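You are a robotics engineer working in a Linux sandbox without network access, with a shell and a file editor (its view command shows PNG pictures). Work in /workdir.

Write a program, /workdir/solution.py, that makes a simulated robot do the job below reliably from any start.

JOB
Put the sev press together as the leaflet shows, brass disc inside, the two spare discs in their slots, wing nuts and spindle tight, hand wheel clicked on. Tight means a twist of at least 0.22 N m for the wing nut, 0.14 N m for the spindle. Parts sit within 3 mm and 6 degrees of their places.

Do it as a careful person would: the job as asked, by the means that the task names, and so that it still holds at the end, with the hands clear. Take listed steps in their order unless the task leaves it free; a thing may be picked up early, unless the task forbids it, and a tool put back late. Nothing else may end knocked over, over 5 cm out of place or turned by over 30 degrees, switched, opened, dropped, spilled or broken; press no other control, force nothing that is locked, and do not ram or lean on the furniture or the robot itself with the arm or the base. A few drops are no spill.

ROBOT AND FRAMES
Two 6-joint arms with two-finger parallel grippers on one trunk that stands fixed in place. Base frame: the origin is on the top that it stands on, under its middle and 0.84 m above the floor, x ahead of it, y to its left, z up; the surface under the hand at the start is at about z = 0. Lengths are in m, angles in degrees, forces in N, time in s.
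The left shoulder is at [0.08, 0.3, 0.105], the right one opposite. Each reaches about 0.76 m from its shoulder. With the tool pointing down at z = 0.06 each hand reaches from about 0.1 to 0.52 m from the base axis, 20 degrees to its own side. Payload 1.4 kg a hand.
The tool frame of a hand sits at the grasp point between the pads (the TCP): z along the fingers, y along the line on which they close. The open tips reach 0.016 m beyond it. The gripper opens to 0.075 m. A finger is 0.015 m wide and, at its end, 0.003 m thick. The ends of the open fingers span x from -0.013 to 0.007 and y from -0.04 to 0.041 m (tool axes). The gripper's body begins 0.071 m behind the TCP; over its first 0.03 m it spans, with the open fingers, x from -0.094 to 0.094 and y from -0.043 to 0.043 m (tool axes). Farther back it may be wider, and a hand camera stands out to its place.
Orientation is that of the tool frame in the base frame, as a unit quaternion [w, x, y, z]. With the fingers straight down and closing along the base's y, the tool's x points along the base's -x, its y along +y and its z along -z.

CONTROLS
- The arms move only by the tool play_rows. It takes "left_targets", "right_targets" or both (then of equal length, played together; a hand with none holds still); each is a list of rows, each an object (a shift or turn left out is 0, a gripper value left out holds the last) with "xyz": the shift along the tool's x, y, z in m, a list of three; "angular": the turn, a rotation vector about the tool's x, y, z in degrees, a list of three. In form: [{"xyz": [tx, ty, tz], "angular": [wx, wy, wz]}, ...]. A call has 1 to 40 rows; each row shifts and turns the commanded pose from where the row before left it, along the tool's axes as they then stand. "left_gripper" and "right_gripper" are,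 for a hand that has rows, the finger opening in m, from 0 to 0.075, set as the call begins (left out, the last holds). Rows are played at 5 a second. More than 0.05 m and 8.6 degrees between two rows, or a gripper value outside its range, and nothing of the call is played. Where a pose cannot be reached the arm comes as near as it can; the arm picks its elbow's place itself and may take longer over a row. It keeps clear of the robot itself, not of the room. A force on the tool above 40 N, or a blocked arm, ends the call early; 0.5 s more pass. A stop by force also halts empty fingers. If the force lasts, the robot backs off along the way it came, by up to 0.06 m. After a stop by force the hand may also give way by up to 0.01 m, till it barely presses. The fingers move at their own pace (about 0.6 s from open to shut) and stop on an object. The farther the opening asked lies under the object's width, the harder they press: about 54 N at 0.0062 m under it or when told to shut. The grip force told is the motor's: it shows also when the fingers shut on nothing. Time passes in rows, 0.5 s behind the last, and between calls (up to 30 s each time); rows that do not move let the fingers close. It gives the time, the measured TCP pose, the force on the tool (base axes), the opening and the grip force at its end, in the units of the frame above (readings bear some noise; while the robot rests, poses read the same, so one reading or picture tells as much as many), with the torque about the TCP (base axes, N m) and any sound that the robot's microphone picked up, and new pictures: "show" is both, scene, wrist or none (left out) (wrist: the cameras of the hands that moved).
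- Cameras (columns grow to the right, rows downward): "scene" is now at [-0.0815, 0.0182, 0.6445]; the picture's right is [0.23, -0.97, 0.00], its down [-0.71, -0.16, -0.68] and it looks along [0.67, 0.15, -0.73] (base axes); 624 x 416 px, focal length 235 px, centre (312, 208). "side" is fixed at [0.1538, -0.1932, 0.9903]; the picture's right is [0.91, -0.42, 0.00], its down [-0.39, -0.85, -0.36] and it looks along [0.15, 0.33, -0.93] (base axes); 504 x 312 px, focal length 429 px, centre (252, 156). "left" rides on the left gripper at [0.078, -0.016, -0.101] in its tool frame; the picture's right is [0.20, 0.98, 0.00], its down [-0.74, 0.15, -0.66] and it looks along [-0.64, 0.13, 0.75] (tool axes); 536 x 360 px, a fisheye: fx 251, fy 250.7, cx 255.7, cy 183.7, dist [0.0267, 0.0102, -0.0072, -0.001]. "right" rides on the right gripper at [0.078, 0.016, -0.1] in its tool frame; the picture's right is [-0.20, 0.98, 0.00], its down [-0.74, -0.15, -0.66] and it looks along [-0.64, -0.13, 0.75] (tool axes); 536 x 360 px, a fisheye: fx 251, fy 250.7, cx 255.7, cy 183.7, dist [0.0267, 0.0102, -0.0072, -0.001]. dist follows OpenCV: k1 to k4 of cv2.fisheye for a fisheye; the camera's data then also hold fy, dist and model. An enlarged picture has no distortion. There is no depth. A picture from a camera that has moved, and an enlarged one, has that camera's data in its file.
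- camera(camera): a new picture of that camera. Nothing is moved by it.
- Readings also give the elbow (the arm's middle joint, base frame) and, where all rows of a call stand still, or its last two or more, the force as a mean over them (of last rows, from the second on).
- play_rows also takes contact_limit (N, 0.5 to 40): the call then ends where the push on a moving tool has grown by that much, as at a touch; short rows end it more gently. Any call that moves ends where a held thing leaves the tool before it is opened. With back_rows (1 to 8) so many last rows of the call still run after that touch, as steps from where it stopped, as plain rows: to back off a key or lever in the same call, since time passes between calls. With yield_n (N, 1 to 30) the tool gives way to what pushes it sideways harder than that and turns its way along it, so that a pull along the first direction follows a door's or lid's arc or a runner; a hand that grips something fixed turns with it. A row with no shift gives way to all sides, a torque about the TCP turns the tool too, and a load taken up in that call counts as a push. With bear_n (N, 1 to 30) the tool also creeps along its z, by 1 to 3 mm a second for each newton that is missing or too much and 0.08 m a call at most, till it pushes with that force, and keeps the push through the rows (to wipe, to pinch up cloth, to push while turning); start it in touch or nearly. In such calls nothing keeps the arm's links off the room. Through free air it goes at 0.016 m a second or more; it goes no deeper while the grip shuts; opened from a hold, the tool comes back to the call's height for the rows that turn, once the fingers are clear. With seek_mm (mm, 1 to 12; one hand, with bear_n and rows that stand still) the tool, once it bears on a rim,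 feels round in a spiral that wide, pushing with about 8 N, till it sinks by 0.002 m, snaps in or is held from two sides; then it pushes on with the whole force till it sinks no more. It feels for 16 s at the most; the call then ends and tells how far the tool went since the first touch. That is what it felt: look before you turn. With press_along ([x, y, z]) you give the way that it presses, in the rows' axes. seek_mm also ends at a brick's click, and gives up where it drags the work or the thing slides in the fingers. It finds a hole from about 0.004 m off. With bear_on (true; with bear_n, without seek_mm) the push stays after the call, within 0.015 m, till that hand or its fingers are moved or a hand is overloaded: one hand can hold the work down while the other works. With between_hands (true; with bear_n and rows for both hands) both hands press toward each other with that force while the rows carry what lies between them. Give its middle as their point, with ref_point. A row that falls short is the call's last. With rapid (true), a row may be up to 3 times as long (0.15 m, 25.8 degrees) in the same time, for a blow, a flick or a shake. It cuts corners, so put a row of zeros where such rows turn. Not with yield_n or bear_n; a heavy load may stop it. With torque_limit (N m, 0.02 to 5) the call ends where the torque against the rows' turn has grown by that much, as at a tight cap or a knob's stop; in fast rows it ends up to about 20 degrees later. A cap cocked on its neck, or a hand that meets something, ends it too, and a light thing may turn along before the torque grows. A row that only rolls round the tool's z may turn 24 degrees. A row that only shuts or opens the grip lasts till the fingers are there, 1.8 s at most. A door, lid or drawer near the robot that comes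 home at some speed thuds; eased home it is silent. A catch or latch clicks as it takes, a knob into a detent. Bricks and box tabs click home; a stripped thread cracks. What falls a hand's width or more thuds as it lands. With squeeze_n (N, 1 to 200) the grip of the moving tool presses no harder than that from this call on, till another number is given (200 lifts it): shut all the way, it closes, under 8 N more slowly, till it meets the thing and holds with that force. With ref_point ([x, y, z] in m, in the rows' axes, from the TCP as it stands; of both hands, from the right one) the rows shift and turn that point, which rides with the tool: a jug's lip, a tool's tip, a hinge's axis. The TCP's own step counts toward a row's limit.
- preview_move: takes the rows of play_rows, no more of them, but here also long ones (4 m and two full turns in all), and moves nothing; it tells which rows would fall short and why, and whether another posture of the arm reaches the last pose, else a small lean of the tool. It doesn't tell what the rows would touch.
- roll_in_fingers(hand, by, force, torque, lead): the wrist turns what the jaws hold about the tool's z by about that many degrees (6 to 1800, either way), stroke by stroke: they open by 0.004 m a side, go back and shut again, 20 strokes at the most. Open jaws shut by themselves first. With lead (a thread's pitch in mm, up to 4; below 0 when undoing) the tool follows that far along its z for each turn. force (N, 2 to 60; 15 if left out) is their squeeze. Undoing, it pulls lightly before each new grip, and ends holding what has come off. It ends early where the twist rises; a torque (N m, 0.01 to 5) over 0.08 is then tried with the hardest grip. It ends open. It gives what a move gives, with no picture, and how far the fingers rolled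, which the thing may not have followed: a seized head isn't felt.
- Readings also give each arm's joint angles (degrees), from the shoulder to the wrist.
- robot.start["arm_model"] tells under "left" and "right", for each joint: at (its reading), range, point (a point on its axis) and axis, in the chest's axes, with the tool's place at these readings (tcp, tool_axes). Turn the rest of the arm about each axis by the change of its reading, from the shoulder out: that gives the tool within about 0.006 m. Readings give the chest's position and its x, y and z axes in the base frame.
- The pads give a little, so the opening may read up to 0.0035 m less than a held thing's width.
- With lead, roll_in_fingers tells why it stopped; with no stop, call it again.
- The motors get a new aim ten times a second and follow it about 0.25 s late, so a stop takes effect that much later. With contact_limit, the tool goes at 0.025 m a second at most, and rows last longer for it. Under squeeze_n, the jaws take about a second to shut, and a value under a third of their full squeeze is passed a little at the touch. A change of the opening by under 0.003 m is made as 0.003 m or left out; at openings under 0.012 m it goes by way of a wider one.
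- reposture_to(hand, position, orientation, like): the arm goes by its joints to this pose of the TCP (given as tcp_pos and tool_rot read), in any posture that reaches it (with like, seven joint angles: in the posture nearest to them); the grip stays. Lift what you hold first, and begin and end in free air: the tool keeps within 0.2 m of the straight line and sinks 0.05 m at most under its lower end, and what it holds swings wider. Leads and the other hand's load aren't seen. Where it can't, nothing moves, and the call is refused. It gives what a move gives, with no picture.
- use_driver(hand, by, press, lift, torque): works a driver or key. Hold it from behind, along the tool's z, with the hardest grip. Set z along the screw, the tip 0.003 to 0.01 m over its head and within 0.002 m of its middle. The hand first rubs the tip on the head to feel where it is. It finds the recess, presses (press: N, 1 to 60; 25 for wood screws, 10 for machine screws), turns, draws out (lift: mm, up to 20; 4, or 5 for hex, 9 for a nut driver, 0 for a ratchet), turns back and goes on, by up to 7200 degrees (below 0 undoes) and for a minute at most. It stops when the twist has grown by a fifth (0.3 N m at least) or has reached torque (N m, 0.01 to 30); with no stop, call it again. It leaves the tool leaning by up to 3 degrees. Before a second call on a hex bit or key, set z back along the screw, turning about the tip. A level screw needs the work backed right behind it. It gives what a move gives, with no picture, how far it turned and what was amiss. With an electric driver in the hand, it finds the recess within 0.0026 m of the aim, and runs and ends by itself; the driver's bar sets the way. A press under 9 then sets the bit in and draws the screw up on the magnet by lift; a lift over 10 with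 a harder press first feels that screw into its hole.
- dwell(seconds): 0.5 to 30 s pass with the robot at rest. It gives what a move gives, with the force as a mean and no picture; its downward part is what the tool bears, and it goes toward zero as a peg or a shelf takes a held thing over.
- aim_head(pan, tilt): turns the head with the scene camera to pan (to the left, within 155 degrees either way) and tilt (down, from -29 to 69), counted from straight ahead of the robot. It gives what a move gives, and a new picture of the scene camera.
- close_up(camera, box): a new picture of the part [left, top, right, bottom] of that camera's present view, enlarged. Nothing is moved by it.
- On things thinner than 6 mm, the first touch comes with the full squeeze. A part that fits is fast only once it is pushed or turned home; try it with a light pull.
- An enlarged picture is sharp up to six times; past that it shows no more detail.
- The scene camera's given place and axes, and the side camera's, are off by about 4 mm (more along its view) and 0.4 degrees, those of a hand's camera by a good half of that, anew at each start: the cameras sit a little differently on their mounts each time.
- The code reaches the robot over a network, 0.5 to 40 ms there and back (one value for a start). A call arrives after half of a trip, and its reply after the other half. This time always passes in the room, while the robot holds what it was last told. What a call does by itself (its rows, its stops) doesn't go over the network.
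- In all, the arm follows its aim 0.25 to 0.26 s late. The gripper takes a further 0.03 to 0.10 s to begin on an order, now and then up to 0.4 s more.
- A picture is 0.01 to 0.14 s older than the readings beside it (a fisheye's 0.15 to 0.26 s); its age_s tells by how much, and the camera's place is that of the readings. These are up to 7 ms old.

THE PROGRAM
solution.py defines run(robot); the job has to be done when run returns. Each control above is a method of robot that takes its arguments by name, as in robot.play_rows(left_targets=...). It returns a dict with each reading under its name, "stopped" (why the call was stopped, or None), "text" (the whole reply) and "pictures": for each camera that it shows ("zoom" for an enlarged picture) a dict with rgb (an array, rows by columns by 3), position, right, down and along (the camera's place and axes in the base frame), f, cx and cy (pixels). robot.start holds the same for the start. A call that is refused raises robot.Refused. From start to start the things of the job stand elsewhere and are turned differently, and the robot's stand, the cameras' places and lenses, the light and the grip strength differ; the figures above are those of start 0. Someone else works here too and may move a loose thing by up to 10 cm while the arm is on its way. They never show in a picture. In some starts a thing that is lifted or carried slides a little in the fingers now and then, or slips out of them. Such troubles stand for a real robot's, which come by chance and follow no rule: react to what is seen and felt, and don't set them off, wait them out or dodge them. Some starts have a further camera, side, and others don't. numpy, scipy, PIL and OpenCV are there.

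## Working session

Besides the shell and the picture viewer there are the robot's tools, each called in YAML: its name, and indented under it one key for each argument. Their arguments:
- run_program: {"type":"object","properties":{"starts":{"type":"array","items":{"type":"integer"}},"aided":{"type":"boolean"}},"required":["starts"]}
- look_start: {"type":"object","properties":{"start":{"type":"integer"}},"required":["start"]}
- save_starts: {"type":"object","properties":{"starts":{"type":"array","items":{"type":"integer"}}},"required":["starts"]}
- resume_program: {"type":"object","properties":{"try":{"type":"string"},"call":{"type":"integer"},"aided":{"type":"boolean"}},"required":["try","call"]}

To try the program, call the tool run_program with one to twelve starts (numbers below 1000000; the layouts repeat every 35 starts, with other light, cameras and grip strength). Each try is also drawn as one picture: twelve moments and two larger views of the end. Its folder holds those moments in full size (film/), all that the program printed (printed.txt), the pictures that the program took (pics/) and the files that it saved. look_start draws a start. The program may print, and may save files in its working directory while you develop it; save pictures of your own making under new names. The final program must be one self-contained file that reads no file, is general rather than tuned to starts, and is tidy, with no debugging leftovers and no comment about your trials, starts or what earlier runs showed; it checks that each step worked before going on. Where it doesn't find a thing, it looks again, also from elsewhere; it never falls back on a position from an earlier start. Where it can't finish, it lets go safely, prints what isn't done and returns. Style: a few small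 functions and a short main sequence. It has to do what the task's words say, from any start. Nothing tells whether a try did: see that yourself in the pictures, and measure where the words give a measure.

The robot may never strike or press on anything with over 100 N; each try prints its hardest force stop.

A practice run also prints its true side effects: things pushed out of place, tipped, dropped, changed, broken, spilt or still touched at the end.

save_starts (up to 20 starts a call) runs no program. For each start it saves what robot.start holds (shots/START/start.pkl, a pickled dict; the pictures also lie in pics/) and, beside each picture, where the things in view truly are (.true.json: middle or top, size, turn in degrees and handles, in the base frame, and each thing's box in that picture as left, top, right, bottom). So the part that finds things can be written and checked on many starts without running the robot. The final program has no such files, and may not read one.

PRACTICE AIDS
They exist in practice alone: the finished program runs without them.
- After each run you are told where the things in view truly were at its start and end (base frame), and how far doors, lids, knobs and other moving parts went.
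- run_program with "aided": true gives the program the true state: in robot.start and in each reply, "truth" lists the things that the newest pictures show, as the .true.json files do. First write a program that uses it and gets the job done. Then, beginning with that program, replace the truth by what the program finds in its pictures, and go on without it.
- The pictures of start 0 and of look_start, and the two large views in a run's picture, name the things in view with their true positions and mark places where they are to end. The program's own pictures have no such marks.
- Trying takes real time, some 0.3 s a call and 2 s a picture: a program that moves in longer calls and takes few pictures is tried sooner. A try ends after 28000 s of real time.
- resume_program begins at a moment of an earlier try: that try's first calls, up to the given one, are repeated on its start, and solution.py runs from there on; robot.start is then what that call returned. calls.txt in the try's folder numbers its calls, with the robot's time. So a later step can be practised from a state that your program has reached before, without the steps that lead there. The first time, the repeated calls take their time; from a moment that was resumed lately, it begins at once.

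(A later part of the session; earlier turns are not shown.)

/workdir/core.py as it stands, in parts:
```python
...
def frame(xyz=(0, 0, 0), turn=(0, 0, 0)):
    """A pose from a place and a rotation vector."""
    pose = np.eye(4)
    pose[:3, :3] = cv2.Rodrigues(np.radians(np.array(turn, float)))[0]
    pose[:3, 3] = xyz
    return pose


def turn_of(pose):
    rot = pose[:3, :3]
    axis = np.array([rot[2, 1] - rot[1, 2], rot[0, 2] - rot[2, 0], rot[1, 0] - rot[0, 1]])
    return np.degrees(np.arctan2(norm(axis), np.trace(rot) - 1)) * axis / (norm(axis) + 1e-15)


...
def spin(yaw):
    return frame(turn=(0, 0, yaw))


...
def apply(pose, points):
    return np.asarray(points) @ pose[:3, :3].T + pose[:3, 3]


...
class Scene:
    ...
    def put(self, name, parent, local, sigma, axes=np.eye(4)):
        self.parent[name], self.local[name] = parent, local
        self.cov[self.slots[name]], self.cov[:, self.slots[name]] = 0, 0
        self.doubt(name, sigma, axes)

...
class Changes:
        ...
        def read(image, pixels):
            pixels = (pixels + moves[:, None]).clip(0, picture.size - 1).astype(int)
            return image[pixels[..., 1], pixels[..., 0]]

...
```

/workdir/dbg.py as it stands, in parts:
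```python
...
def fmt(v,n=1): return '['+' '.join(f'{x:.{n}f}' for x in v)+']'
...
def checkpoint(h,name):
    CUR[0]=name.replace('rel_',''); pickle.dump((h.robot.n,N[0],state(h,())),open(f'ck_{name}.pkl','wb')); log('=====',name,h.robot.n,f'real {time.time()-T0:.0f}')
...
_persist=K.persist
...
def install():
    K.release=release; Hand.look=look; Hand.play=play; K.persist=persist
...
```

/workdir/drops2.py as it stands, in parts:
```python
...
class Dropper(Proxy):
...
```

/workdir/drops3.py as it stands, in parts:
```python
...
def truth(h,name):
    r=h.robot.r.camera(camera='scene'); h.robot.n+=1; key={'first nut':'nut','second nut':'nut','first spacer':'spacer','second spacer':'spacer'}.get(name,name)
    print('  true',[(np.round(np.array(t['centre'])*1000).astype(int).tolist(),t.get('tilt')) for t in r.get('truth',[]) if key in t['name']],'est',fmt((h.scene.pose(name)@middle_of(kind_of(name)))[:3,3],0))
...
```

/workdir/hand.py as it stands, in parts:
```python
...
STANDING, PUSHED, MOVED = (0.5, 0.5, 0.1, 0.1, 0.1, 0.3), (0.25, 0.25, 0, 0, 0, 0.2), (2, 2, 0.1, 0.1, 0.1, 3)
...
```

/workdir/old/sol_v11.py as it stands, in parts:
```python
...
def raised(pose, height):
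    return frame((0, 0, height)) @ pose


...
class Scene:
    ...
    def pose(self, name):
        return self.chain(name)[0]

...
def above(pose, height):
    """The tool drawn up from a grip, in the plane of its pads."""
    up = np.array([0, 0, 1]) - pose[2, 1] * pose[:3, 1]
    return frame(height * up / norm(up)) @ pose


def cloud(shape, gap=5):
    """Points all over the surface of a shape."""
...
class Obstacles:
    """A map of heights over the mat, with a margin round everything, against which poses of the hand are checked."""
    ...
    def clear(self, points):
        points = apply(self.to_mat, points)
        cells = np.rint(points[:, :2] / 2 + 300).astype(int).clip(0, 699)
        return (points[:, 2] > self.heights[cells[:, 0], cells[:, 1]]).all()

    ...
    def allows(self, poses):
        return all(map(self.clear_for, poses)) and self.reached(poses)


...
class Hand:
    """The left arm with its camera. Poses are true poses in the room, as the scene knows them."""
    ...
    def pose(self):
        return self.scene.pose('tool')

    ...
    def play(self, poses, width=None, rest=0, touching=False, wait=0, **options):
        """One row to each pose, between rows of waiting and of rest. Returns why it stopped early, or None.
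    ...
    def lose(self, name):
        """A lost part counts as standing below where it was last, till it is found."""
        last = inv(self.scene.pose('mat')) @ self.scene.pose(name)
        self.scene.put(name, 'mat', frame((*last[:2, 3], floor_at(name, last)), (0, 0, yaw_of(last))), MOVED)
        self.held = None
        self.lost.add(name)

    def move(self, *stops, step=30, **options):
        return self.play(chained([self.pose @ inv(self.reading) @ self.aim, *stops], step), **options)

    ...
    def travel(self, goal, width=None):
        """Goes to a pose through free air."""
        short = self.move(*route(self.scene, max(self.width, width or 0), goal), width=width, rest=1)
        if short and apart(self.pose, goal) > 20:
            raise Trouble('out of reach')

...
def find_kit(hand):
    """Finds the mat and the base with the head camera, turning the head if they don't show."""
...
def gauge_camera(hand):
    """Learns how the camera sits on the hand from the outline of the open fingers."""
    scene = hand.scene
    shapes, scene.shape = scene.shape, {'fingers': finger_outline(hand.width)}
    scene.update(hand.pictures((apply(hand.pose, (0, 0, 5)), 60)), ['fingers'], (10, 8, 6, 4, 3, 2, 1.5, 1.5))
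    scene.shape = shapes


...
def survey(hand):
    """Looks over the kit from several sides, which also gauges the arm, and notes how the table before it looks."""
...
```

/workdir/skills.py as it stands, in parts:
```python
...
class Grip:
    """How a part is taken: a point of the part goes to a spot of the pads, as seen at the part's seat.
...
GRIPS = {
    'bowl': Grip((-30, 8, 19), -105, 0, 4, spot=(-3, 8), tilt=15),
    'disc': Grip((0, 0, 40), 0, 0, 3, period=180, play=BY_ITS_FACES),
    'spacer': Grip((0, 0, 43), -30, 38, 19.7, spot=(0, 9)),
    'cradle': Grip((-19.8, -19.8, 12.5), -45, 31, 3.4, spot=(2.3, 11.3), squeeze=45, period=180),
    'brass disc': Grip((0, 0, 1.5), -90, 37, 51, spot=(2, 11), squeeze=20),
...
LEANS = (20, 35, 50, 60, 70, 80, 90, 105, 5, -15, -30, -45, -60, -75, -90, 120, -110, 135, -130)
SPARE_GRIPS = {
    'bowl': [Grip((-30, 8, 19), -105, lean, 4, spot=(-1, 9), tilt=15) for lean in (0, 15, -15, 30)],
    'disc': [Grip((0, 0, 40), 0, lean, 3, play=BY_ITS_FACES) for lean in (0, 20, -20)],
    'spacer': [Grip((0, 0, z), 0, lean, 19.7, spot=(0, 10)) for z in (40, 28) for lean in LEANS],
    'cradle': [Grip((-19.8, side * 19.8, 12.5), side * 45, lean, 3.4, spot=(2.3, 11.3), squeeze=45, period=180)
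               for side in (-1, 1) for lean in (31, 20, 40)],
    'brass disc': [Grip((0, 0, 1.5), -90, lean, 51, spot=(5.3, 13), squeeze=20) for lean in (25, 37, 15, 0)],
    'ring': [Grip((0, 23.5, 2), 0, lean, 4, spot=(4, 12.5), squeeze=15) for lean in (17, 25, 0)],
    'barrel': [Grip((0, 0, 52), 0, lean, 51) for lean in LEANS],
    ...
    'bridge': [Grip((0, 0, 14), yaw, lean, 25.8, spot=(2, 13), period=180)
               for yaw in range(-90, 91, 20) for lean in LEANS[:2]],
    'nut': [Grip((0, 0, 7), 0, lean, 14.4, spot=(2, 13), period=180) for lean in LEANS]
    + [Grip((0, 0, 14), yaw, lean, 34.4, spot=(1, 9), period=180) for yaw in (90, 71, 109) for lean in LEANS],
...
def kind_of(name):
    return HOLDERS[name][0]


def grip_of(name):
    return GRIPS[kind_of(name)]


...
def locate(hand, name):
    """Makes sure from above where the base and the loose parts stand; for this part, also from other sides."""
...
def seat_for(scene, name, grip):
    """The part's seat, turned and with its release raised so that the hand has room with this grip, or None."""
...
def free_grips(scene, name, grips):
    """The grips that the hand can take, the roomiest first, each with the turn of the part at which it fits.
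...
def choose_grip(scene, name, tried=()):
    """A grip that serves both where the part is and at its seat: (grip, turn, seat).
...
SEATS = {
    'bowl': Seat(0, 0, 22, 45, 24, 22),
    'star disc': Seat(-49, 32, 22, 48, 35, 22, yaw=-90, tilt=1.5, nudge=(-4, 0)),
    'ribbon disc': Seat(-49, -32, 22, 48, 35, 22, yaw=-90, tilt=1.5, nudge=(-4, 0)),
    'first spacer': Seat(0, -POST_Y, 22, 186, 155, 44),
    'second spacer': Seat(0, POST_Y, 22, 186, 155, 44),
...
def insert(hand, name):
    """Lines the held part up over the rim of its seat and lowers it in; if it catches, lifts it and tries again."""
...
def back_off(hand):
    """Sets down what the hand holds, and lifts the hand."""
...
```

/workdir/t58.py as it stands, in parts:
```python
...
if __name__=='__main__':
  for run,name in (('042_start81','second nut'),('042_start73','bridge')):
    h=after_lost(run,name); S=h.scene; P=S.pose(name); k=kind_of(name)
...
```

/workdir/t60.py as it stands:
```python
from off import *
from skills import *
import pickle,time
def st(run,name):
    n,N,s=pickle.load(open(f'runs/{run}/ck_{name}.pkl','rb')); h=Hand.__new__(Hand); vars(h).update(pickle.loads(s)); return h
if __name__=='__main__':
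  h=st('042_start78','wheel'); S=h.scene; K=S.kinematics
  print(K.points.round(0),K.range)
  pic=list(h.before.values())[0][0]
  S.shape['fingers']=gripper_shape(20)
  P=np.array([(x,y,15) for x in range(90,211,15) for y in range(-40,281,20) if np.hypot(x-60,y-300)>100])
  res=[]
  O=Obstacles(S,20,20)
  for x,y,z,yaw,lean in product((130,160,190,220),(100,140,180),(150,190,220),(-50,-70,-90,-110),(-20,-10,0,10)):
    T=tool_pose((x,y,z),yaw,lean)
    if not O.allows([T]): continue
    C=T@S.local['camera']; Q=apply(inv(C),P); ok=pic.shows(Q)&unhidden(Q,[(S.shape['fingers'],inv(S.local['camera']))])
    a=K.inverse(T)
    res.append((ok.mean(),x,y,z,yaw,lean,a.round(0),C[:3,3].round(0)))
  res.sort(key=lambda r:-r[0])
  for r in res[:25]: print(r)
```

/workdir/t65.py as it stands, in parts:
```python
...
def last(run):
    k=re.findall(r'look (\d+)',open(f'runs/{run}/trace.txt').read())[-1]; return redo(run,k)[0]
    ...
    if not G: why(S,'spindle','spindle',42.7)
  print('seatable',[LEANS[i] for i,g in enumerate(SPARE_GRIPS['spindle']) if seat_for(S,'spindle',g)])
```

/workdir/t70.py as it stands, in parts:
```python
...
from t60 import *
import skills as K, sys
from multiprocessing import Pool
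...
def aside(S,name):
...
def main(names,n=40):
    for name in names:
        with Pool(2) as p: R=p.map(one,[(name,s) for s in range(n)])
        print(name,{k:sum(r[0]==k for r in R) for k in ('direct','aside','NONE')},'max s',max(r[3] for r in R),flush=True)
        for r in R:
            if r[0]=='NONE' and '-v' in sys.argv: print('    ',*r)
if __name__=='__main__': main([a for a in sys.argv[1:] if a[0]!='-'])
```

```bash
cd /workdir && cat > t71.py <<'E'
from t70 import *
def wall_grip(a,lean): return Grip((*apply(spin(a),(-28,0,0))[:2],12.5),a-90,lean,3.4,spot=(2.3,11.3),squeeze=45,period=180)
if __name__=='__main__':
  print(wall_grip(45,31).tool-GRIPS['cradle'].tool)
  old=SPARE_GRIPS['cradle']
  for grips in (old,[wall_grip(a,l) for a in (45,60,30,75,15,90,0,105,135) for l in (31,20,40)]):
   SPARE_GRIPS['cradle']=grips
   for run in ('042_start70','042_start75'):
    S=st(run,'cradle').scene
    print(run,'seatable',[i for i,g in enumerate(grips) if seat_for(S,'cradle',g)])
    for y in range(195,216,5):
        row=''
        for x in range(85,106,5):
            for yaw in (0,8):
                S.put('cradle','mat',frame((x,y,12),(0,0,yaw))@frame(turn=(4,0,0)),STANDING); c=choose_grip(S,'cradle')
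                row+=' .' if not c else ' U' if c[0] is grip_of('cradle') else f"{SPARE_GRIPS['cradle'].index(c[0]):2d}"
            row+='  '
        print(y,row)
E
export OMP_NUM_THREADS=1 OPENBLAS_NUM_THREADS=1; time timeout 550 python t71.py
```

```text
[[0. 0. 0. 0.]
 [0. 0. 0. 0.]
 [0. 0. 0. 0.]
 [0. 0. 0. 0.]]
042_start70 seatable [0, 1, 2]
195  . .   . .   . 2   . U   U U  
200  . .   . .   . .   . U   U U  
205  . .   . .   . .   . U   U U  
210  . .   . .   . .   . U   U U  
215  . .   . .   . .   U U   U U  
042_start75 seatable [0, 1, 2]
195  . .   . .   . 2   . U   U U  
200  . .   . .   . .   . U   U U  
205  . .   . .   . .   . U   U U  
210  . .   . .   . .   . U   U U  
215  . .   . .   . .   U U   U U  
042_start70 seatable [0, 1, 2, 3, 4, 5, 6, 7, 8, 9, 10, 11, 12, 13, 14, 15, 17, 18, 21, 23]
195 1010  10 4   4 2   4 U   U U  
200 1010  10 4   3 4   3 U   U U  
205 2110  1010  10 4   3 U   U U  
210  610   610   6 4   3 U   U U  
215 21 6   6 6   6 4   U U   U U  
042_start75 seatable [0, 1, 2, 3, 4, 5, 6, 7, 8, 9, 11, 12, 13, 14, 15, 17, 18, 19, 23]
195 1515  15 4   4 2   4 U   U U  
200 1215  12 4   3 4   3 U   U U  
205 1912  1412  12 4   3 U   U U  
210  615   612   6 4   3 U   U U  
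215 19 6   6 6   6 4   U U   U U  
real	0m56.624s
user	0m56.477s
sys	0m0.130s
```

```bash
cd /workdir; export OMP_NUM_THREADS=1 OPENBLAS_NUM_THREADS=1; time timeout 570 python t70.py bowl ring "brass disc" wheel "first nut" "second nut" barrel piston -v
```

```text
bowl {'direct': 40, 'aside': 0, 'NONE': 0} max s 0.9
ring {'direct': 32, 'aside': 1, 'NONE': 7} max s 1.8
     NONE [ 19. 113.  16.] [12. -9.  3.] 1.8
     NONE [ 24. 114.  17.] [ 12.   1. -18.] 1.3
     NONE [ 51. 219.  12.] [ 2.  9. 14.] 1.5
     NONE [ 12. 143.  15.] [-10. -14.  16.] 1.5
     NONE [ 36. 169.  20.] [12. -3. -4.] 1.3
     NONE [ 21. 118.  16.] [12. -5.  5.] 1.3
     NONE [ 48. 219.  12.] [ 2.  9. 13.] 1.5
brass disc {'direct': 37, 'aside': 0, 'NONE': 3} max s 2.2
     NONE [-10. 305.  15.] [ -8.  13. -11.] 1.8
     NONE [ 43. 331.  14.] [-12.  -0.   1.] 1.8
     NONE [ 20. 128.  20.] [ 16.   6. -46.] 2.2
wheel {'direct': 40, 'aside': 0, 'NONE': 0} max s 0.6
first nut {'direct': 39, 'aside': 0, 'NONE': 1} max s 1.2
     NONE [-78.   4.   9.] [ -2.  -9. -22.] 1.2
second nut {'direct': 32, 'aside': 0, 'NONE': 8} max s 1.2
     NONE [-66. -64.  20.] [  0.   0. -26.] 1.2
     NONE [-47. -75.  20.] [ 0.  0. 15.] 1.2
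     NONE [ -45. -116.    7.] [12. -0. -3.] 1.2
     NONE [-59. -74.  20.] [  0.   0. -18.] 1.2
     NONE [-20. -94.  10.] [12. -2. 13.] 1.1
     NONE [-12. -98.   8.] [ 0.  0. 34.] 1.1
     NONE [-50. -69.  20.] [  0.   0. -46.] 1.0
     NONE [-28. -57.  21.] [ 10.  -1. -43.] 1.1
barrel {'direct': 40, 'aside': 0, 'NONE': 0} max s 0.2
piston {'direct': 40, 'aside': 0, 'NONE': 0} max s 3.2
real	0m49.113s
user	1m20.666s
sys	0m9.049s
```

```bash
cd /workdir && grep -n "===== cradle" -A32 runs/042_start78/trace.txt | cut -c1-210
```

```text
168:===== cradle 205 real 291
169-#206 t189 travel n9 tool [-101.1 138.8 180.9 29.7 167.0 -3.0] miss [-1.3 -1.4 1.1] w19.4/0 F[-0.1 0.0 -1.3] Tz0.04   
170-   look 41 view_from cradle fit 0.53 base 0.57 at [115.8 234.5 15.9 0.0 -0.1 -0.3] 
171-#208 t191 travel n8 tool [91.4 217.5 85.3 57.9 139.2 -16.0] miss [-1.8 0.1 1.1] w19.4/0 F[-1.9 0.2 -0.9] Tz-0.01   
172-   look 42 grasp cradle fit 0.83 base 0.62 at [115.6 234.8 15.9 -0.0 -0.0 -0.2] 
173-#211 t193 grasp n3 tool [95.0 217.7 52.8 57.8 138.9 -15.8] miss [2.0 -0.2 1.6] w19.4/0 F[-0.3 0.4 -0.8] Tz0.0   
174-   look 43 grasp cradle fit 0.83 base 0.54 at [115.5 234.8 15.9 -0.0 0.0 -0.1] 
175-#214 t194 approach n1 tool [93.5 217.5 44.4 57.9 138.8 -15.9] miss [0.4 -0.3 -0.4] w19.4/0 F[1.4 -0.4 0.5] Tz-0.02   
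176-#215 t195 approach n1 tool [92.9 217.7 41.0 57.9 138.9 -15.9] miss [-0.0 -0.1 -0.3] w19.4/0 F[0.9 0.8 -0.4] Tz0.01   
177-#216 t196 approach n1 tool [93.2 218.1 40.2 57.7 138.9 -15.9] miss [0.3 0.3 0.3] w19.4/0 F[-0.8 0.3 1.0] Tz0.05   
178-#217 t196 approach n1 tool [92.8 218.3 39.0 57.9 138.9 -15.9] miss [-0.1 0.5 -0.6] w19.4/0 F[0.0 0.1 0.7] Tz-0.02   
179-#218 t198 grasp n0 tool [93.9 218.0 38.8 58.1 138.3 -16.0] miss  w8.0/44 F[-0.8 -0.5 1.1] Tz0.0   
180-#219 t199 grasp n0 tool [93.5 217.5 38.2 57.6 138.5 -16.0] miss  w19.8/0 F[-0.1 -0.1 -0.2] Tz0.01   
181-#220 t201 back_off n5 tool [92.0 217.0 73.1 57.7 138.9 -16.7] miss [-1.3 -0.3 -5.0] w19.8/0 F[-0.4 -0.2 0.0] Tz0.04   
182-#221 t203 travel n8 tool [-99.7 140.6 180.9 30.0 167.2 -2.7] miss [0.1 0.3 1.1] w19.8/0 F[-0.3 -0.3 -0.8] Tz0.04   
183-   look 44 view_from cradle fit 0.42 base 0.56 at [115.8 234.8 15.9 -0.0 0.0 -0.2] 
184-#223 t206 travel n8 tool [91.7 219.3 86.5 57.6 139.4 -15.6] miss [-1.4 1.6 2.3] w19.8/0 F[-0.6 0.3 -0.2] Tz-0.02   
185-   look 45 grasp cradle fit 0.82 base 0.59 at [115.4 232.5 15.9 -0.1 0.1 1.0] 
186-#226 t208 grasp n3 tool [94.5 215.0 53.7 56.7 139.1 -15.3] miss [1.3 -0.2 2.4] w19.8/0 F[0.5 -0.2 0.6] Tz0.0   
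187-   look 46 grasp cradle fit 0.82 base 0.55 at [115.4 232.4 15.8 -0.1 0.1 1.1] 
188-#229 t209 approach n1 tool [94.0 214.9 45.0 56.4 139.3 -15.2] miss [0.8 -0.2 0.0] w19.8/0 F[0.3 -0.3 0.1] Tz-0.05   
189-#230 t209 approach n1 tool [93.2 214.6 41.4 56.4 139.0 -15.2] miss [-0.0 -0.3 -0.1] w19.8/0 F[0.9 0.6 0.6] Tz-0.01   
190-#231 t210 approach n1 tool [92.5 214.3 38.3 56.3 139.8 -16.0] miss [-0.8 -0.6 -1.9] w19.8/0 F[-0.9 -0.4 1.3] Tz0.04   
191-#232 t211 approach n1 tool [92.7 216.2 38.9 56.1 139.8 -16.0] miss [-0.4 1.3 0.0] w19.8/0 F[-2.7 -1.1 -0.5] Tz0.04   
192-#233 t212 approach n1 tool [93.5 214.5 38.4 56.3 139.7 -16.0] miss [0.2 -0.6 -0.5] w19.8/0 F[-0.2 -0.7 0.1] Tz0.02   
193-#234 t213 grasp n0 tool [94.3 215.0 39.3 56.0 139.8 -16.0] miss  w4.2/56 F[0.1 0.3 0.4] Tz0.01   
194-   look 47 grasp cradle fit 0.80 base 0.53 at [115.9 231.5 15.8 -0.1 0.4 0.7] inhand [-0.0 -0.5 -0.3 0.1 0.1 0.6]
195-#237 t215 bring n4 cradle [112.6 230.7 53.2 -0.2 1.6 0.5] miss [-2.8 -0.4 -7.1] w4.2/56 F[-0.4 0.4 -2.0] Tz-0.01   
196-#238 t219 travel n16 cradle [-0.8 0.0 185.8 0.2 -0.2 -0.4] miss [-1.0 0.1 -0.3] w3.8/56 F[1.6 -3.1 0.3] Tz0.04   
197-   look 48 bring cradle fit 0.77 base 0.73 at [-1.2 -1.0 185.3 0.7 -0.0 -0.2] inhand [-0.1 -0.6 -0.2 0.2 0.3 0.4]
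198-#242 t221 approach n1 cradle [-1.6 -0.7 183.5 0.2 -0.4 0.1] miss [-1.7 -0.6 0.0] w3.8/56 F[-2.5 1.9 -2.5] Tz0.04   
199-#243 t222 approach n1 cradle [0.0 1.4 183.7 0.2 0.1 0.1] miss [0.4 1.3 1.1] w3.8/56 F[0.4 -0.3 -2.0] Tz0.02   
200-#244 t222 approach n1 cradle [0.6 0.4 182.5 -0.0 -0.1 0.2] miss [0.7 0.1 -0.2] w3.8/55 F[0.3 -0.5 -0.5] Tz-0.03   
```

```bash
cd /workdir && cat > t72.py <<'E'
from t70 import *
def wall_grip(a,lean): return Grip((*apply(spin(a),(-28,0,0))[:2],12.5),a-90,lean,3.4,spot=(2.3,11.3),squeeze=45,period=180)
V=sys.argv[1]
if V=='new':
    SPARE_GRIPS['cradle']=[wall_grip(a,l) for a in range(0,180,15) for l in (31,20,40)]
    SPARE_GRIPS['bridge']=[Grip((0,0,14),yaw,lean,25.8,spot=(2,13),period=180) for yaw in range(-90,90,15) for lean in (20,35,5,50,-10)]
    SPARE_GRIPS['ring']=[Grip((0,23.5,2),0,lean,4,spot=(4,12.5),squeeze=15) for lean in (17,25,0,40,-15)]
    SPARE_GRIPS['brass disc']=[Grip((0,0,1.5),-90,lean,51,spot=(5.3,13),squeeze=20) for lean in (25,37,15,0,50,-15)]
if __name__=='__main__': main([a for a in sys.argv[2:] if a[0]!='-'],int(os.environ.get('N',80)))
E
sed -i 's/^import skills as K, sys/import skills as K, sys, os/' t70.py; export OMP_NUM_THREADS=1 OPENBLAS_NUM_THREADS=1; time (timeout 280 python t72.py old cradle bridge ring "brass disc"; timeout 280 python t72.py new cradle bridge ring "brass disc" -v)
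```

```text
cradle {'direct': 74, 'aside': 0, 'NONE': 6} max s 0.7
bridge {'direct': 61, 'aside': 4, 'NONE': 15} max s 1.2
ring {'direct': 63, 'aside': 3, 'NONE': 14} max s 1.9
brass disc {'direct': 73, 'aside': 1, 'NONE': 6} max s 2.2
cradle {'direct': 76, 'aside': 0, 'NONE': 4} max s 1.9
     NONE [ 37. 100.  21.] [0. 0. 5.] 1.8
     NONE [31. 93. 21.] [ 0.  0. 28.] 1.4
     NONE [ 50. 122.  21.] [ 0.  0. 18.] 1.8
     NONE [ 28. 111.  21.] [ 0.  0. 22.] 1.9
bridge {'direct': 65, 'aside': 14, 'NONE': 1} max s 1.9
     NONE [80.  6. 14.] [  0. -12.   4.] 0.8
ring {'direct': 64, 'aside': 4, 'NONE': 12} max s 3.3
     NONE [ 24. 114.  17.] [ 12.   1. -18.] 1.9
     NONE [ 51. 219.  12.] [ 2.  9. 14.] 2.2
     NONE [ 12. 143.  15.] [-10. -14.  16.] 2.1
     NONE [ 36. 169.  20.] [12. -3. -4.] 1.9
     NONE [ 21. 118.  16.] [12. -5.  5.] 1.9
     NONE [ 48. 219.  12.] [ 2.  9. 13.] 2.2
     NONE [ 29. 218.  12.] [ 1. -9. 15.] 2.2
     NONE [ 20. 122.  15.] [ 14. -10.  17.] 1.9
     NONE [ 24. 130.  16.] [ -3. -13.  27.] 1.9
     NONE [ 35. 171.  15.] [ 10. -14. -21.] 1.9
     NONE [ 27. 170.  15.] [ 11. -13.  -7.] 1.9
     NONE [ 40. 169.  20.] [12.  0.  0.] 1.9
brass disc {'direct': 77, 'aside': 1, 'NONE': 2} max s 2.8
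     NONE [-10. 305.  15.] [ -8.  13. -11.] 2.4
     NONE [ -0. 133.  18.] [ -0. -12.  -3.] 2.4
real	2m48.774s
user	5m4.526s
sys	0m9.802s
```

```bash
cd /workdir && cat drops4.py; echo ------; cat old/dev_wrapper.py; echo ------; cat build.py; cat > t73.py <<'E'
from t72 import *
from t65 import last
if __name__=='__main__':
    h=last('042_start73'); S=h.scene; print(S.local['bridge'][:3,3],turn_of(S.local['bridge'])); c=choose_grip(S,'bridge'); print(c and SPARE_GRIPS['bridge'].index(c[0]),aside(S,'bridge'))
E
python t73.py old; python t73.py new
```

```text
# practice only (aided): real sequence; the first nut is let fall on its side, later parts are let go on the way
from drops3 import *
def lay(h,name,R):
    locate(h,name); take(h,name); h.move(raised(h.pose,45),step=12); S=h.scene
    O=Obstacles(S,30,8)
    for _ in range(900):
        goal=S.pose('mat')@tool_pose((R.uniform(-140,-90),R.choice([R.uniform(-80,-30),R.uniform(100,200)]),R.uniform(48,60)),R.uniform(-80,40),R.uniform(10,30),R.choice([-52,52]))
        if not O.allows([goal]): continue
        try: h.travel(goal); break
        except Slip: return
        except Trouble: pass
    h.held=None; h.play([],width=30,rest=5); h.lose(name); h.move(raised(h.pose,40)); print('LAID',name)
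def go(robot):
    install(); K.find_lost=find_lost; K.grasp=grasp; K.twist=twist
    seed=int(os.getcwd().split('start')[-1]); R=np.random.default_rng(seed)
    h=Hand(Dropper(robot)); find_kit(h); gauge_camera(h); survey(h)
    for name in list(SEATS)[3:-1]:
        if name in('brass disc','ring','spindle'): continue
        checkpoint(h,name)
        try:
            if 'nut' in name: lay(h,name,R)
            elif name in('second nut','spindle'): h.robot.armed=(h,R)
            K.check_seat=lambda *a:0; dbg._persist(h,name,3)
        except Enough: print('OK',name)
        except (Trouble,robot.Refused) as t:
            print('FAILED',name); truth(h,name); back_off(h)
            if h.held or 'nut' not in name: return
------
import sys; sys.path.insert(0,'/workdir')
def run(robot):
    import dbg; dbg.go(robot)
------
import re,sys
core=open('core.py').read()
rest=[re.sub(r'^from \w+ import \*\n','',open(f).read(),flags=re.M).strip('\n') for f in ('hand.py','skills.py')]
text=core.rstrip('\n')+'\n\n\n'+'\n\n\n'.join(rest)+'\n'
open(sys.argv[1] if len(sys.argv)>1 else 'solution.py','w').write(text)
print(len(text.splitlines()),'lines')
[-40.02   8.24  10.72] [ 0.14  6.18 10.69]
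None False
[-40.02   8.24  10.72] [ 0.14  6.18 10.69]
None False
```

```bash
cd /workdir && grep -n "===== bridge" -A45 runs/042_start73/trace.txt | cut -c1-180 | tail -34; cat drops3.py
```

```text
360-#431 t375 approach n1 tool [112.8 8.6 42.3 80.5 133.4 -19.1] miss [-0.5 0.2 -0.4] w41.8/0 F[-2.9 1.3 -1.1] Tz0.03   
361-#432 t377 grasp n0 tool [112.6 8.2 41.1 80.3 133.3 -19.3] miss  w25.4/28 F[0.0 0.3 1.4] Tz-0.02   
362-   look 83 grasp bridge fit 0.86 base 0.63 at [114.7 4.6 16.0 0.2 -0.3 0.2] inhand [-0.9 0.0 -1.3 -0.2 -0.0 -0.0]
363-#435 t378 bring n4 bridge [111.8 5.8 51.9 1.0 1.3 0.2] miss [-1.9 0.9 -9.0] w25.4/28 F[0.0 0.5 -2.3] Tz0.01   
364-#436 t382 travel n11 tool [-5.6 2.5 220.3 76.3 132.7 -19.4] miss [-3.5 -1.4 7.3] w0.0/42 F[-2.1 0.7 -2.0] Tz-0.01 RAISED stopped in row 11 (left hand): the held thing left the 
365-#437 t385 travel n8 tool [-98.5 140.0 180.1 30.2 166.9 -2.6] miss [1.1 -0.3 0.4] w20.1/0 F[0.0 0.0 1.2] Tz-0.02   
366-   look 84 view_from bridge fit 0.04 base 0.58 at [-2.3 -1.9 7.9 0.0 -0.1 2.5] 
367-   look 85 find_standing bridge fit 0.15 base 0.56 at [-2.7 -2.1 7.9 0.0 -0.1 2.5] 
368-   look 86 find_standing bridge fit 0.15 base 0.56 at [-2.8 -2.2 7.9 0.0 -0.1 2.5] 
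369-   look 87 find_standing bridge fit 0.21 base 0.57 at [-2.9 -2.3 7.9 0.0 -0.1 2.5] 
370-   look 88 find_standing bridge fit 0.12 base 0.59 at [-3.5 -1.0 7.9 0.0 -0.1 2.8] 
371-   look 89 find_standing bridge fit 0.16 base 0.60 at [-3.5 -1.0 7.9 0.0 -0.1 2.8] 
372-   look 90 find_standing bridge fit 0.15 base 0.57 at [-3.5 -1.0 7.9 0.0 -0.1 2.8] 
373-   look 91 find_standing bridge fit 0.09 base 0.58 at [-3.5 -1.0 7.9 0.0 -0.1 2.8] 
374-   look 92 find_standing bridge fit 0.19 base 0.57 at [-3.5 -1.0 7.9 0.0 -0.1 2.7] 
375-   look 93 find_standing bridge fit 0.15 base 0.58 at [-3.5 -1.0 7.9 0.0 -0.1 2.7] 
376-   look 94 find_standing bridge fit 0.13 base 0.56 at [-3.6 -1.0 7.9 0.0 -0.1 2.7] 
377-   look 95 find_standing bridge fit 0.10 base 0.56 at [-3.5 -1.0 7.9 0.0 -0.1 2.8] 
378-   look 96 find_standing bridge fit 0.18 base 0.57 at [-3.5 -1.0 7.9 0.0 -0.1 2.8] 
379-   look 97 find_standing bridge fit 0.12 base 0.57 at [-3.6 -0.9 7.9 0.0 -0.1 2.8] 
380-   look 98 find_standing bridge fit 0.09 base 0.57 at [-3.7 -0.9 7.9 0.0 -0.1 2.8] 
381-   look 99 find_standing bridge fit 0.05 base 0.57 at [-3.7 -0.9 7.9 0.0 -0.1 2.8] 
382-   look 100 find_standing bridge fit 0.05 base 0.56 at [-3.7 -0.9 8.0 0.0 -0.1 2.8] 
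383-   look 101 find_standing bridge fit 0.09 base 0.56 at [-3.7 -0.9 8.0 0.0 -0.1 2.8] 
384-   look 102 find_standing bridge fit 0.08 base 0.56 at [-3.7 -0.9 8.0 0.0 -0.1 2.8] 
385-#475 t401 travel n1 tool [-101.2 141.0 178.8 29.3 167.5 -2.4] miss [-1.2 0.7 -1.0] w20.1/0 F[0.2 -1.5 -1.2] Tz0.01   
386-   look 103 view_from bridge fit 0.08 base 0.57 at [-3.7 -0.9 8.0 0.0 -0.1 2.8] 
387-#483 t433 travel n4 tool [-70.3 239.4 167.3 -0.5 177.6 0.1] miss [-0.4 -0.9 2.4] w20.1/0 F[-1.3 -0.7 -0.8] Tz-0.01   
388-   look 104 view_from bridge fit 0.16 base 0.60 at [-3.7 -0.9 8.0 0.0 -0.1 2.8] 
389-#491 t466 travel n9 tool [-90.8 12.5 150.8 93.3 146.1 -6.1] miss [-0.7 2.2 1.0] w20.1/0 F[-0.4 0.9 -0.3] Tz0.01   
390-   look 105 view_from bridge fit 0.09 base 0.63 at [-3.7 -0.9 8.0 0.0 -0.1 2.8] 
391-#499 t515 travel n6 tool [-101.6 137.2 178.7 30.3 167.4 -3.0] miss [-1.5 -3.1 -1.1] w20.1/0 F[0.0 -1.2 0.9] Tz-0.01   
392-   look 106 view_from bridge fit 0.75 base 0.56 at [-39.6 8.5 10.6 -0.8 5.4 10.2] 
393-   look 107 find_standing bridge fit 0.68 base 0.59 at [-39.5 8.3 10.6 -0.7 5.1 10.2] 
# practice only (aided): let parts go beside the mat or on the way, and let the program recover
import dbg, drops2
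from drops2 import *
def drop_near(h,name,R):
    locate(h,name); take(h,name); h.move(raised(h.pose,45),step=12); S=h.scene
    for _ in range(50):
        p=(R.uniform(125,185),R.uniform(40,210),R.uniform(45,90))
        if inv(S.pose('mat'))[0]@(*p,1)>-175: continue
        try: h.travel(tool_pose((p[0],p[1],p[2]+h.grip.point[2]),np.degrees(np.arctan2(p[1]-300,p[0]-60))+R.uniform(-10,20),R.uniform(0,30))); break
        except Slip: return
        except Trouble: pass
    h.held=None; h.play([],width=min(h.width+14,75),rest=5); h.lose(name); print('NEAR',name)
def truth(h,name):
    r=h.robot.r.camera(camera='scene'); h.robot.n+=1; key={'first nut':'nut','second nut':'nut','first spacer':'spacer','second spacer':'spacer'}.get(name,name)
    print('  true',[(np.round(np.array(t['centre'])*1000).astype(int).tolist(),t.get('tilt')) for t in r.get('truth',[]) if key in t['name']],'est',fmt((h.scene.pose(name)@middle_of(kind_of(name)))[:3,3],0))
def go(robot,plan):
    install(); K.find_lost=find_lost; K.grasp=grasp; K.twist=twist
    seed=int(os.getcwd().split('start')[-1]); R=np.random.default_rng(seed)
    h=Hand(Dropper(robot)); find_kit(h); gauge_camera(h); survey(h)
    for name,mode in plan(seed):
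        checkpoint(h,name)
        try:
            if mode=='near': drop_near(h,name,R)
            else: h.robot.armed=(h,R)
            if 'nut' in name: K.persist.__globals__['_persist'](h,name,3)
            else:
                try: locate(h,name)
                finally: truth(h,name)
                take(h,name); h.move(raised(h.pose,45),step=12)
                bring(h,name); print('OK',name,f'fit {h.fits.get(name,0):.2f}')
                h.travel(tool_pose((330,-40,150),-50,20)); h.held=None; h.play([],width=75,rest=5); h.scene.put(name,'mat',frame((0,-250,0)),STANDING); h.lost.add(name)
        except Enough: print('OK',name)
        except (Trouble,robot.Refused) as t:
            print('FAILED',name,t); truth(h,name); back_off(h)
            if h.held: return
```

View /workdir/runs/042_start73/film.png

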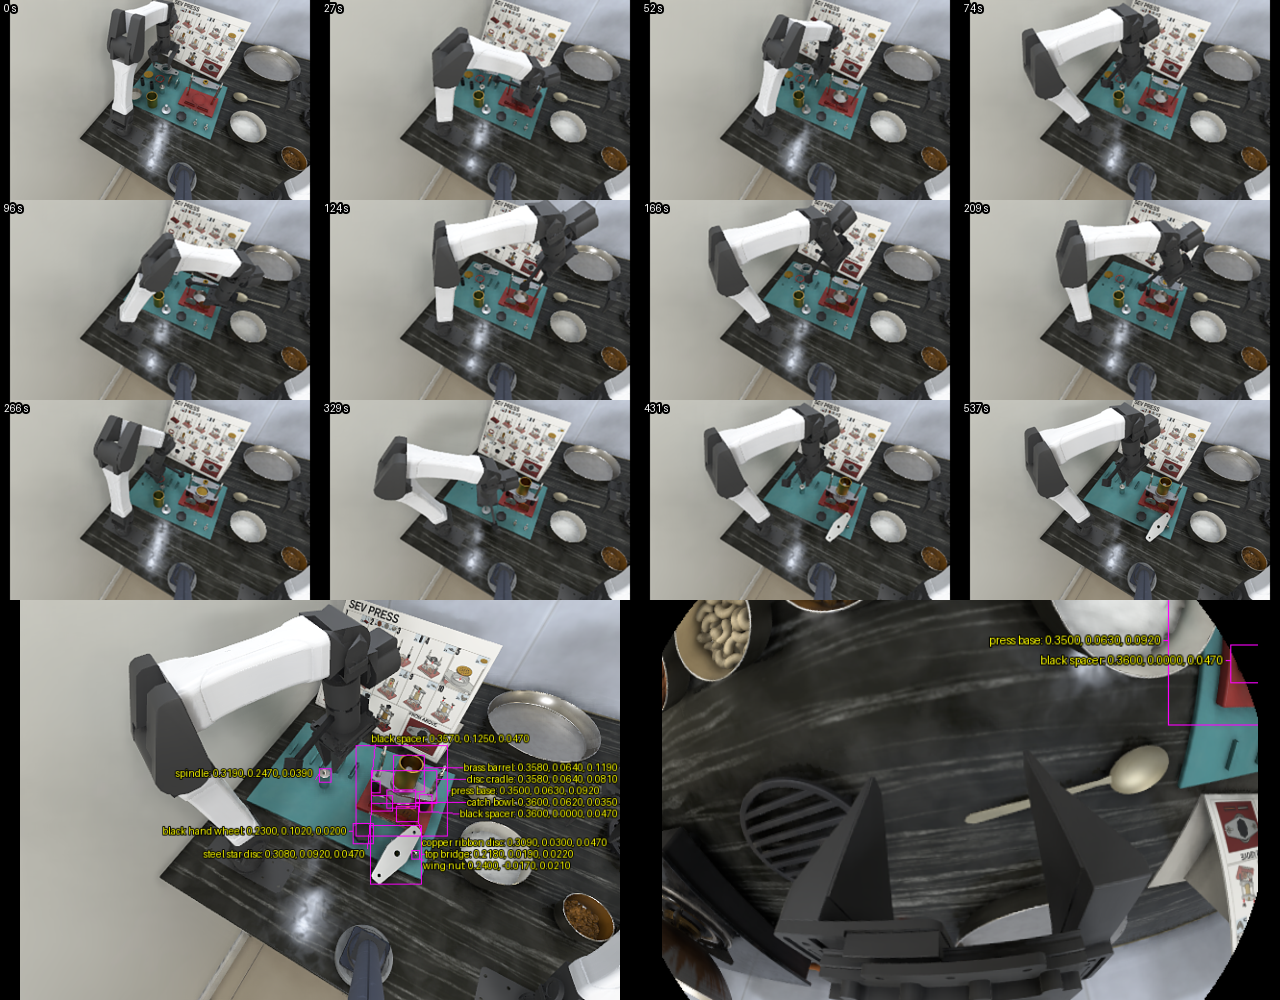

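```bash
cd /workdir && python - <<'E'
s=open('skills.py').read()
old="""    'cradle': [Grip((-19.8, side * 19.8, 12.5), side * 45, lean, 3.4, spot=(2.3, 11.3), squeeze=45, period=180)
               for side in (-1, 1) for lean in (31, 20, 40)],
    'brass disc': [Grip((0, 0, 1.5), -90, lean, 51, spot=(5.3, 13), squeeze=20) for lean in (25, 37, 15, 0)],
"""
new="""    'cradle': [Grip(apply(spin(yaw), (0, wall, 12.5)), yaw, lean, 3.4, spot=(2.3, 11.3), squeeze=45, period=180)
               for yaw in (-45, -30, -60, -15, -75, 0, -90, 20, 45, 70) for wall in (-28, 28) for lean in (31, 20, 40)],
    'brass disc': [Grip((0, 0, 1.5), -90, lean, 51, spot=(5.3, 13), squeeze=20) for lean in (25, 37, 15, 0, 50)],
"""
assert old in s; s=s.replace(old,new)
old="""               for yaw in range(-90, 91, 20) for lean in LEANS[:2]],
"""
new="""               for lean in (20, 35, 5, 50, -10) for yaw in range(-90, 90, 15)],
"""
assert old in s; s=s.replace(old,new)
open('skills.py','w').write(s)
E
awk 'length>120' skills.py; export OMP_NUM_THREADS=1 OPENBLAS_NUM_THREADS=1; time timeout 500 python t72.py old cradle bridge "brass disc" -v; cat drops2.py
```

```text
cradle {'direct': 80, 'aside': 0, 'NONE': 0} max s 1.0
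bridge {'direct': 65, 'aside': 14, 'NONE': 1} max s 2.2
     NONE [80.  6. 14.] [  0. -12.   4.] 0.9
brass disc {'direct': 77, 'aside': 1, 'NONE': 2} max s 2.5
     NONE [-10. 305.  15.] [ -8.  13. -11.] 2.1
     NONE [ -0. 133.  18.] [ -0. -12.  -3.] 2.2
# practice only: let parts go on the way, and let the program recover
import dbg
from dbg import *
class Dropper(Proxy):
    armed=None
    def play_rows(s,**a):
        f=Proxy.__getattr__(s,'play_rows'); who=[sys._getframe(k).f_code.co_name for k in range(1,6)]
        if not(s.armed and 'bring' in who and 'travel' in who): return f(**a)
        h,R=s.armed; s.armed=None; rows=a['left_targets']; k=int(R.integers(1,len(rows)))
        f(left_targets=rows[:k]); f(left_targets=rows[k:k+1]+[{}]*2,left_gripper=min(h.width+12,75)/1000)
        r=dict(f(left_targets=[{}]*3,left_gripper=0.0)); r['stopped']='the held thing left the tool'; print(f'DROP {h.held} row {k}/{len(rows)}'); return r
_find=K.find_lost; _grasp=K.grasp; _twist=K.twist
def find_lost(h,name):
    t=time.process_time()
    try: _find(h,name)
    finally: P=h.scene.local[name]; print(f' found {fmt((P@middle_of(kind_of(name)))[:3,3],0)} tilt {np.degrees(np.arccos((P@middle_of(kind_of(name)))[2,2])):.0f} #{h.robot.n} L{N[0]} {time.process_time()-t:.0f}s')
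def grasp(h,name,g,same,seat=None):
    if g is not grip_of(name): print(f" spare lean {np.degrees(np.arctan2(*((inv(g.axes)@g.tool)[[0,2],2]*(1,-1)))):.0f} w{g.width}",seat and seat.release)
    _grasp(h,name,g,same,seat)
class Enough(Exception): pass
def twist(h,name,*a):
    twist.n[name]=twist.n.get(name,0)+1
    if twist.n[name]>2: _twist(h,name,*a); h.play([],width=46,rest=3); h.move(raised(h.pose,30)); raise Enough
    return _twist(h,name,*a)
twist.n={}
def go(robot,plan,FROM=None,FIRST='bowl'):
    install(); K.find_lost=find_lost; K.grasp=grasp; K.twist=twist
    seed=int(os.getcwd().split('start')[-1]); R=np.random.default_rng(seed); names=plan(seed) if callable(plan) else plan
    if FROM: h=restore(robot,f'/workdir/runs/{FROM}/ck_{FIRST}.pkl'); h.robot=Dropper(robot,h.robot.n)
    else: h=Hand(Dropper(robot)); find_kit(h); gauge_camera(h); survey(h)
    L=list(SEATS)
    for name in L[L.index(FIRST):max(map(L.index,names))+1]:
        if name in L[:3] and name not in names: continue
        h.robot.armed=(h,R) if name in names else None
        try: persist(h,name); name in names and print('OK',name)
        except Enough: name in names and print('OK',name)
        except Trouble as t:
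            print('FAILED',name)
            if name not in L[:3] or h.held: return
real	1m4.017s
user	1m56.076s
sys	0m4.519s
```

```bash
cd /workdir && cat > drops5.py <<'E'
# practice only (aided): real sequence; the cradle and the bridge are let go in awkward places
from drops3 import *
PLACES={'cradle':[(94,205,5),(85,200,0),(37,104,5),(55,125,18),(72,165,-10),(88,212,-8)],
        'bridge':[(82,4,10),(66,-24,-19),(140,-6,-5),(84,4,0),(88,0,-12),(80,25,15)]}
def lay(h,name,place):
    locate(h,name); S=h.scene; T=deepcopy(S); x,y,yaw=place
    for z in range(22,80,4):
        goal=frame((x,y,z),(0,0,yaw)); T.put(name,'mat',goal,STANDING); O=Obstacles(T,0,0,[name])
        if not O.clear(apply(T.pose(name),cloud(T.shape[name]))): continue
        here=list(free_grips(S,name,[grip_of(name)]+SPARE_GRIPS[name]))
        ok=[(g,s) for g,s in here if Obstacles(T,g.opening,2,[name]).allows([above(T.pose(name)@s@g.tool,k) for k in (0,20,45)])]
        if ok: break
    else: return print('no way to lay',name)
    g,s=ok[0]; drops2._grasp(h,name,g,s); h.move(raised(h.pose,45),step=12)
    end=T.pose(name)@s@inv(S.local[name]); h.travel(raised(end,40)); h.move(end,step=10,rest=2)
    h.held=None; h.play([],width=g.width+12,rest=5); h.lose(name); h.move(raised(h.pose,45),step=12); print('LAID',name,place,z)
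def grasp(h,name,g,same,seat=None):
    if g is not grip_of(name): print(f" spare {SPARE_GRIPS[kind_of(name)].index(g)} point {fmt(g.point,0)}",seat and seat.release); truth(h,name)
    drops2._grasp(h,name,g,same,seat)
def go(robot):
    install(); K.find_lost=find_lost; K.grasp=grasp
    seed=int(os.getcwd().split('start')[-1])
    h=Hand(Dropper(robot)); find_kit(h); gauge_camera(h); survey(h)
    for name in list(SEATS)[:11]:
        checkpoint(h,name)
        try:
            if name in PLACES:
                try: lay(h,name,PLACES[name][seed%6])
                except Trouble as t: print('lay failed',t); back_off(h)
            dbg._persist(h,name)
            if name in PLACES: print('OK',name)
        except (Trouble,robot.Refused) as t:
            print('FAILED',name); truth(h,name); back_off(h); return
E
cat > solution.py <<'E'
import sys; sys.path.insert(0,'/workdir')
def run(robot):
    import drops5; drops5.go(robot)
E
python -c "import drops5"
```

```text
(no output)
```

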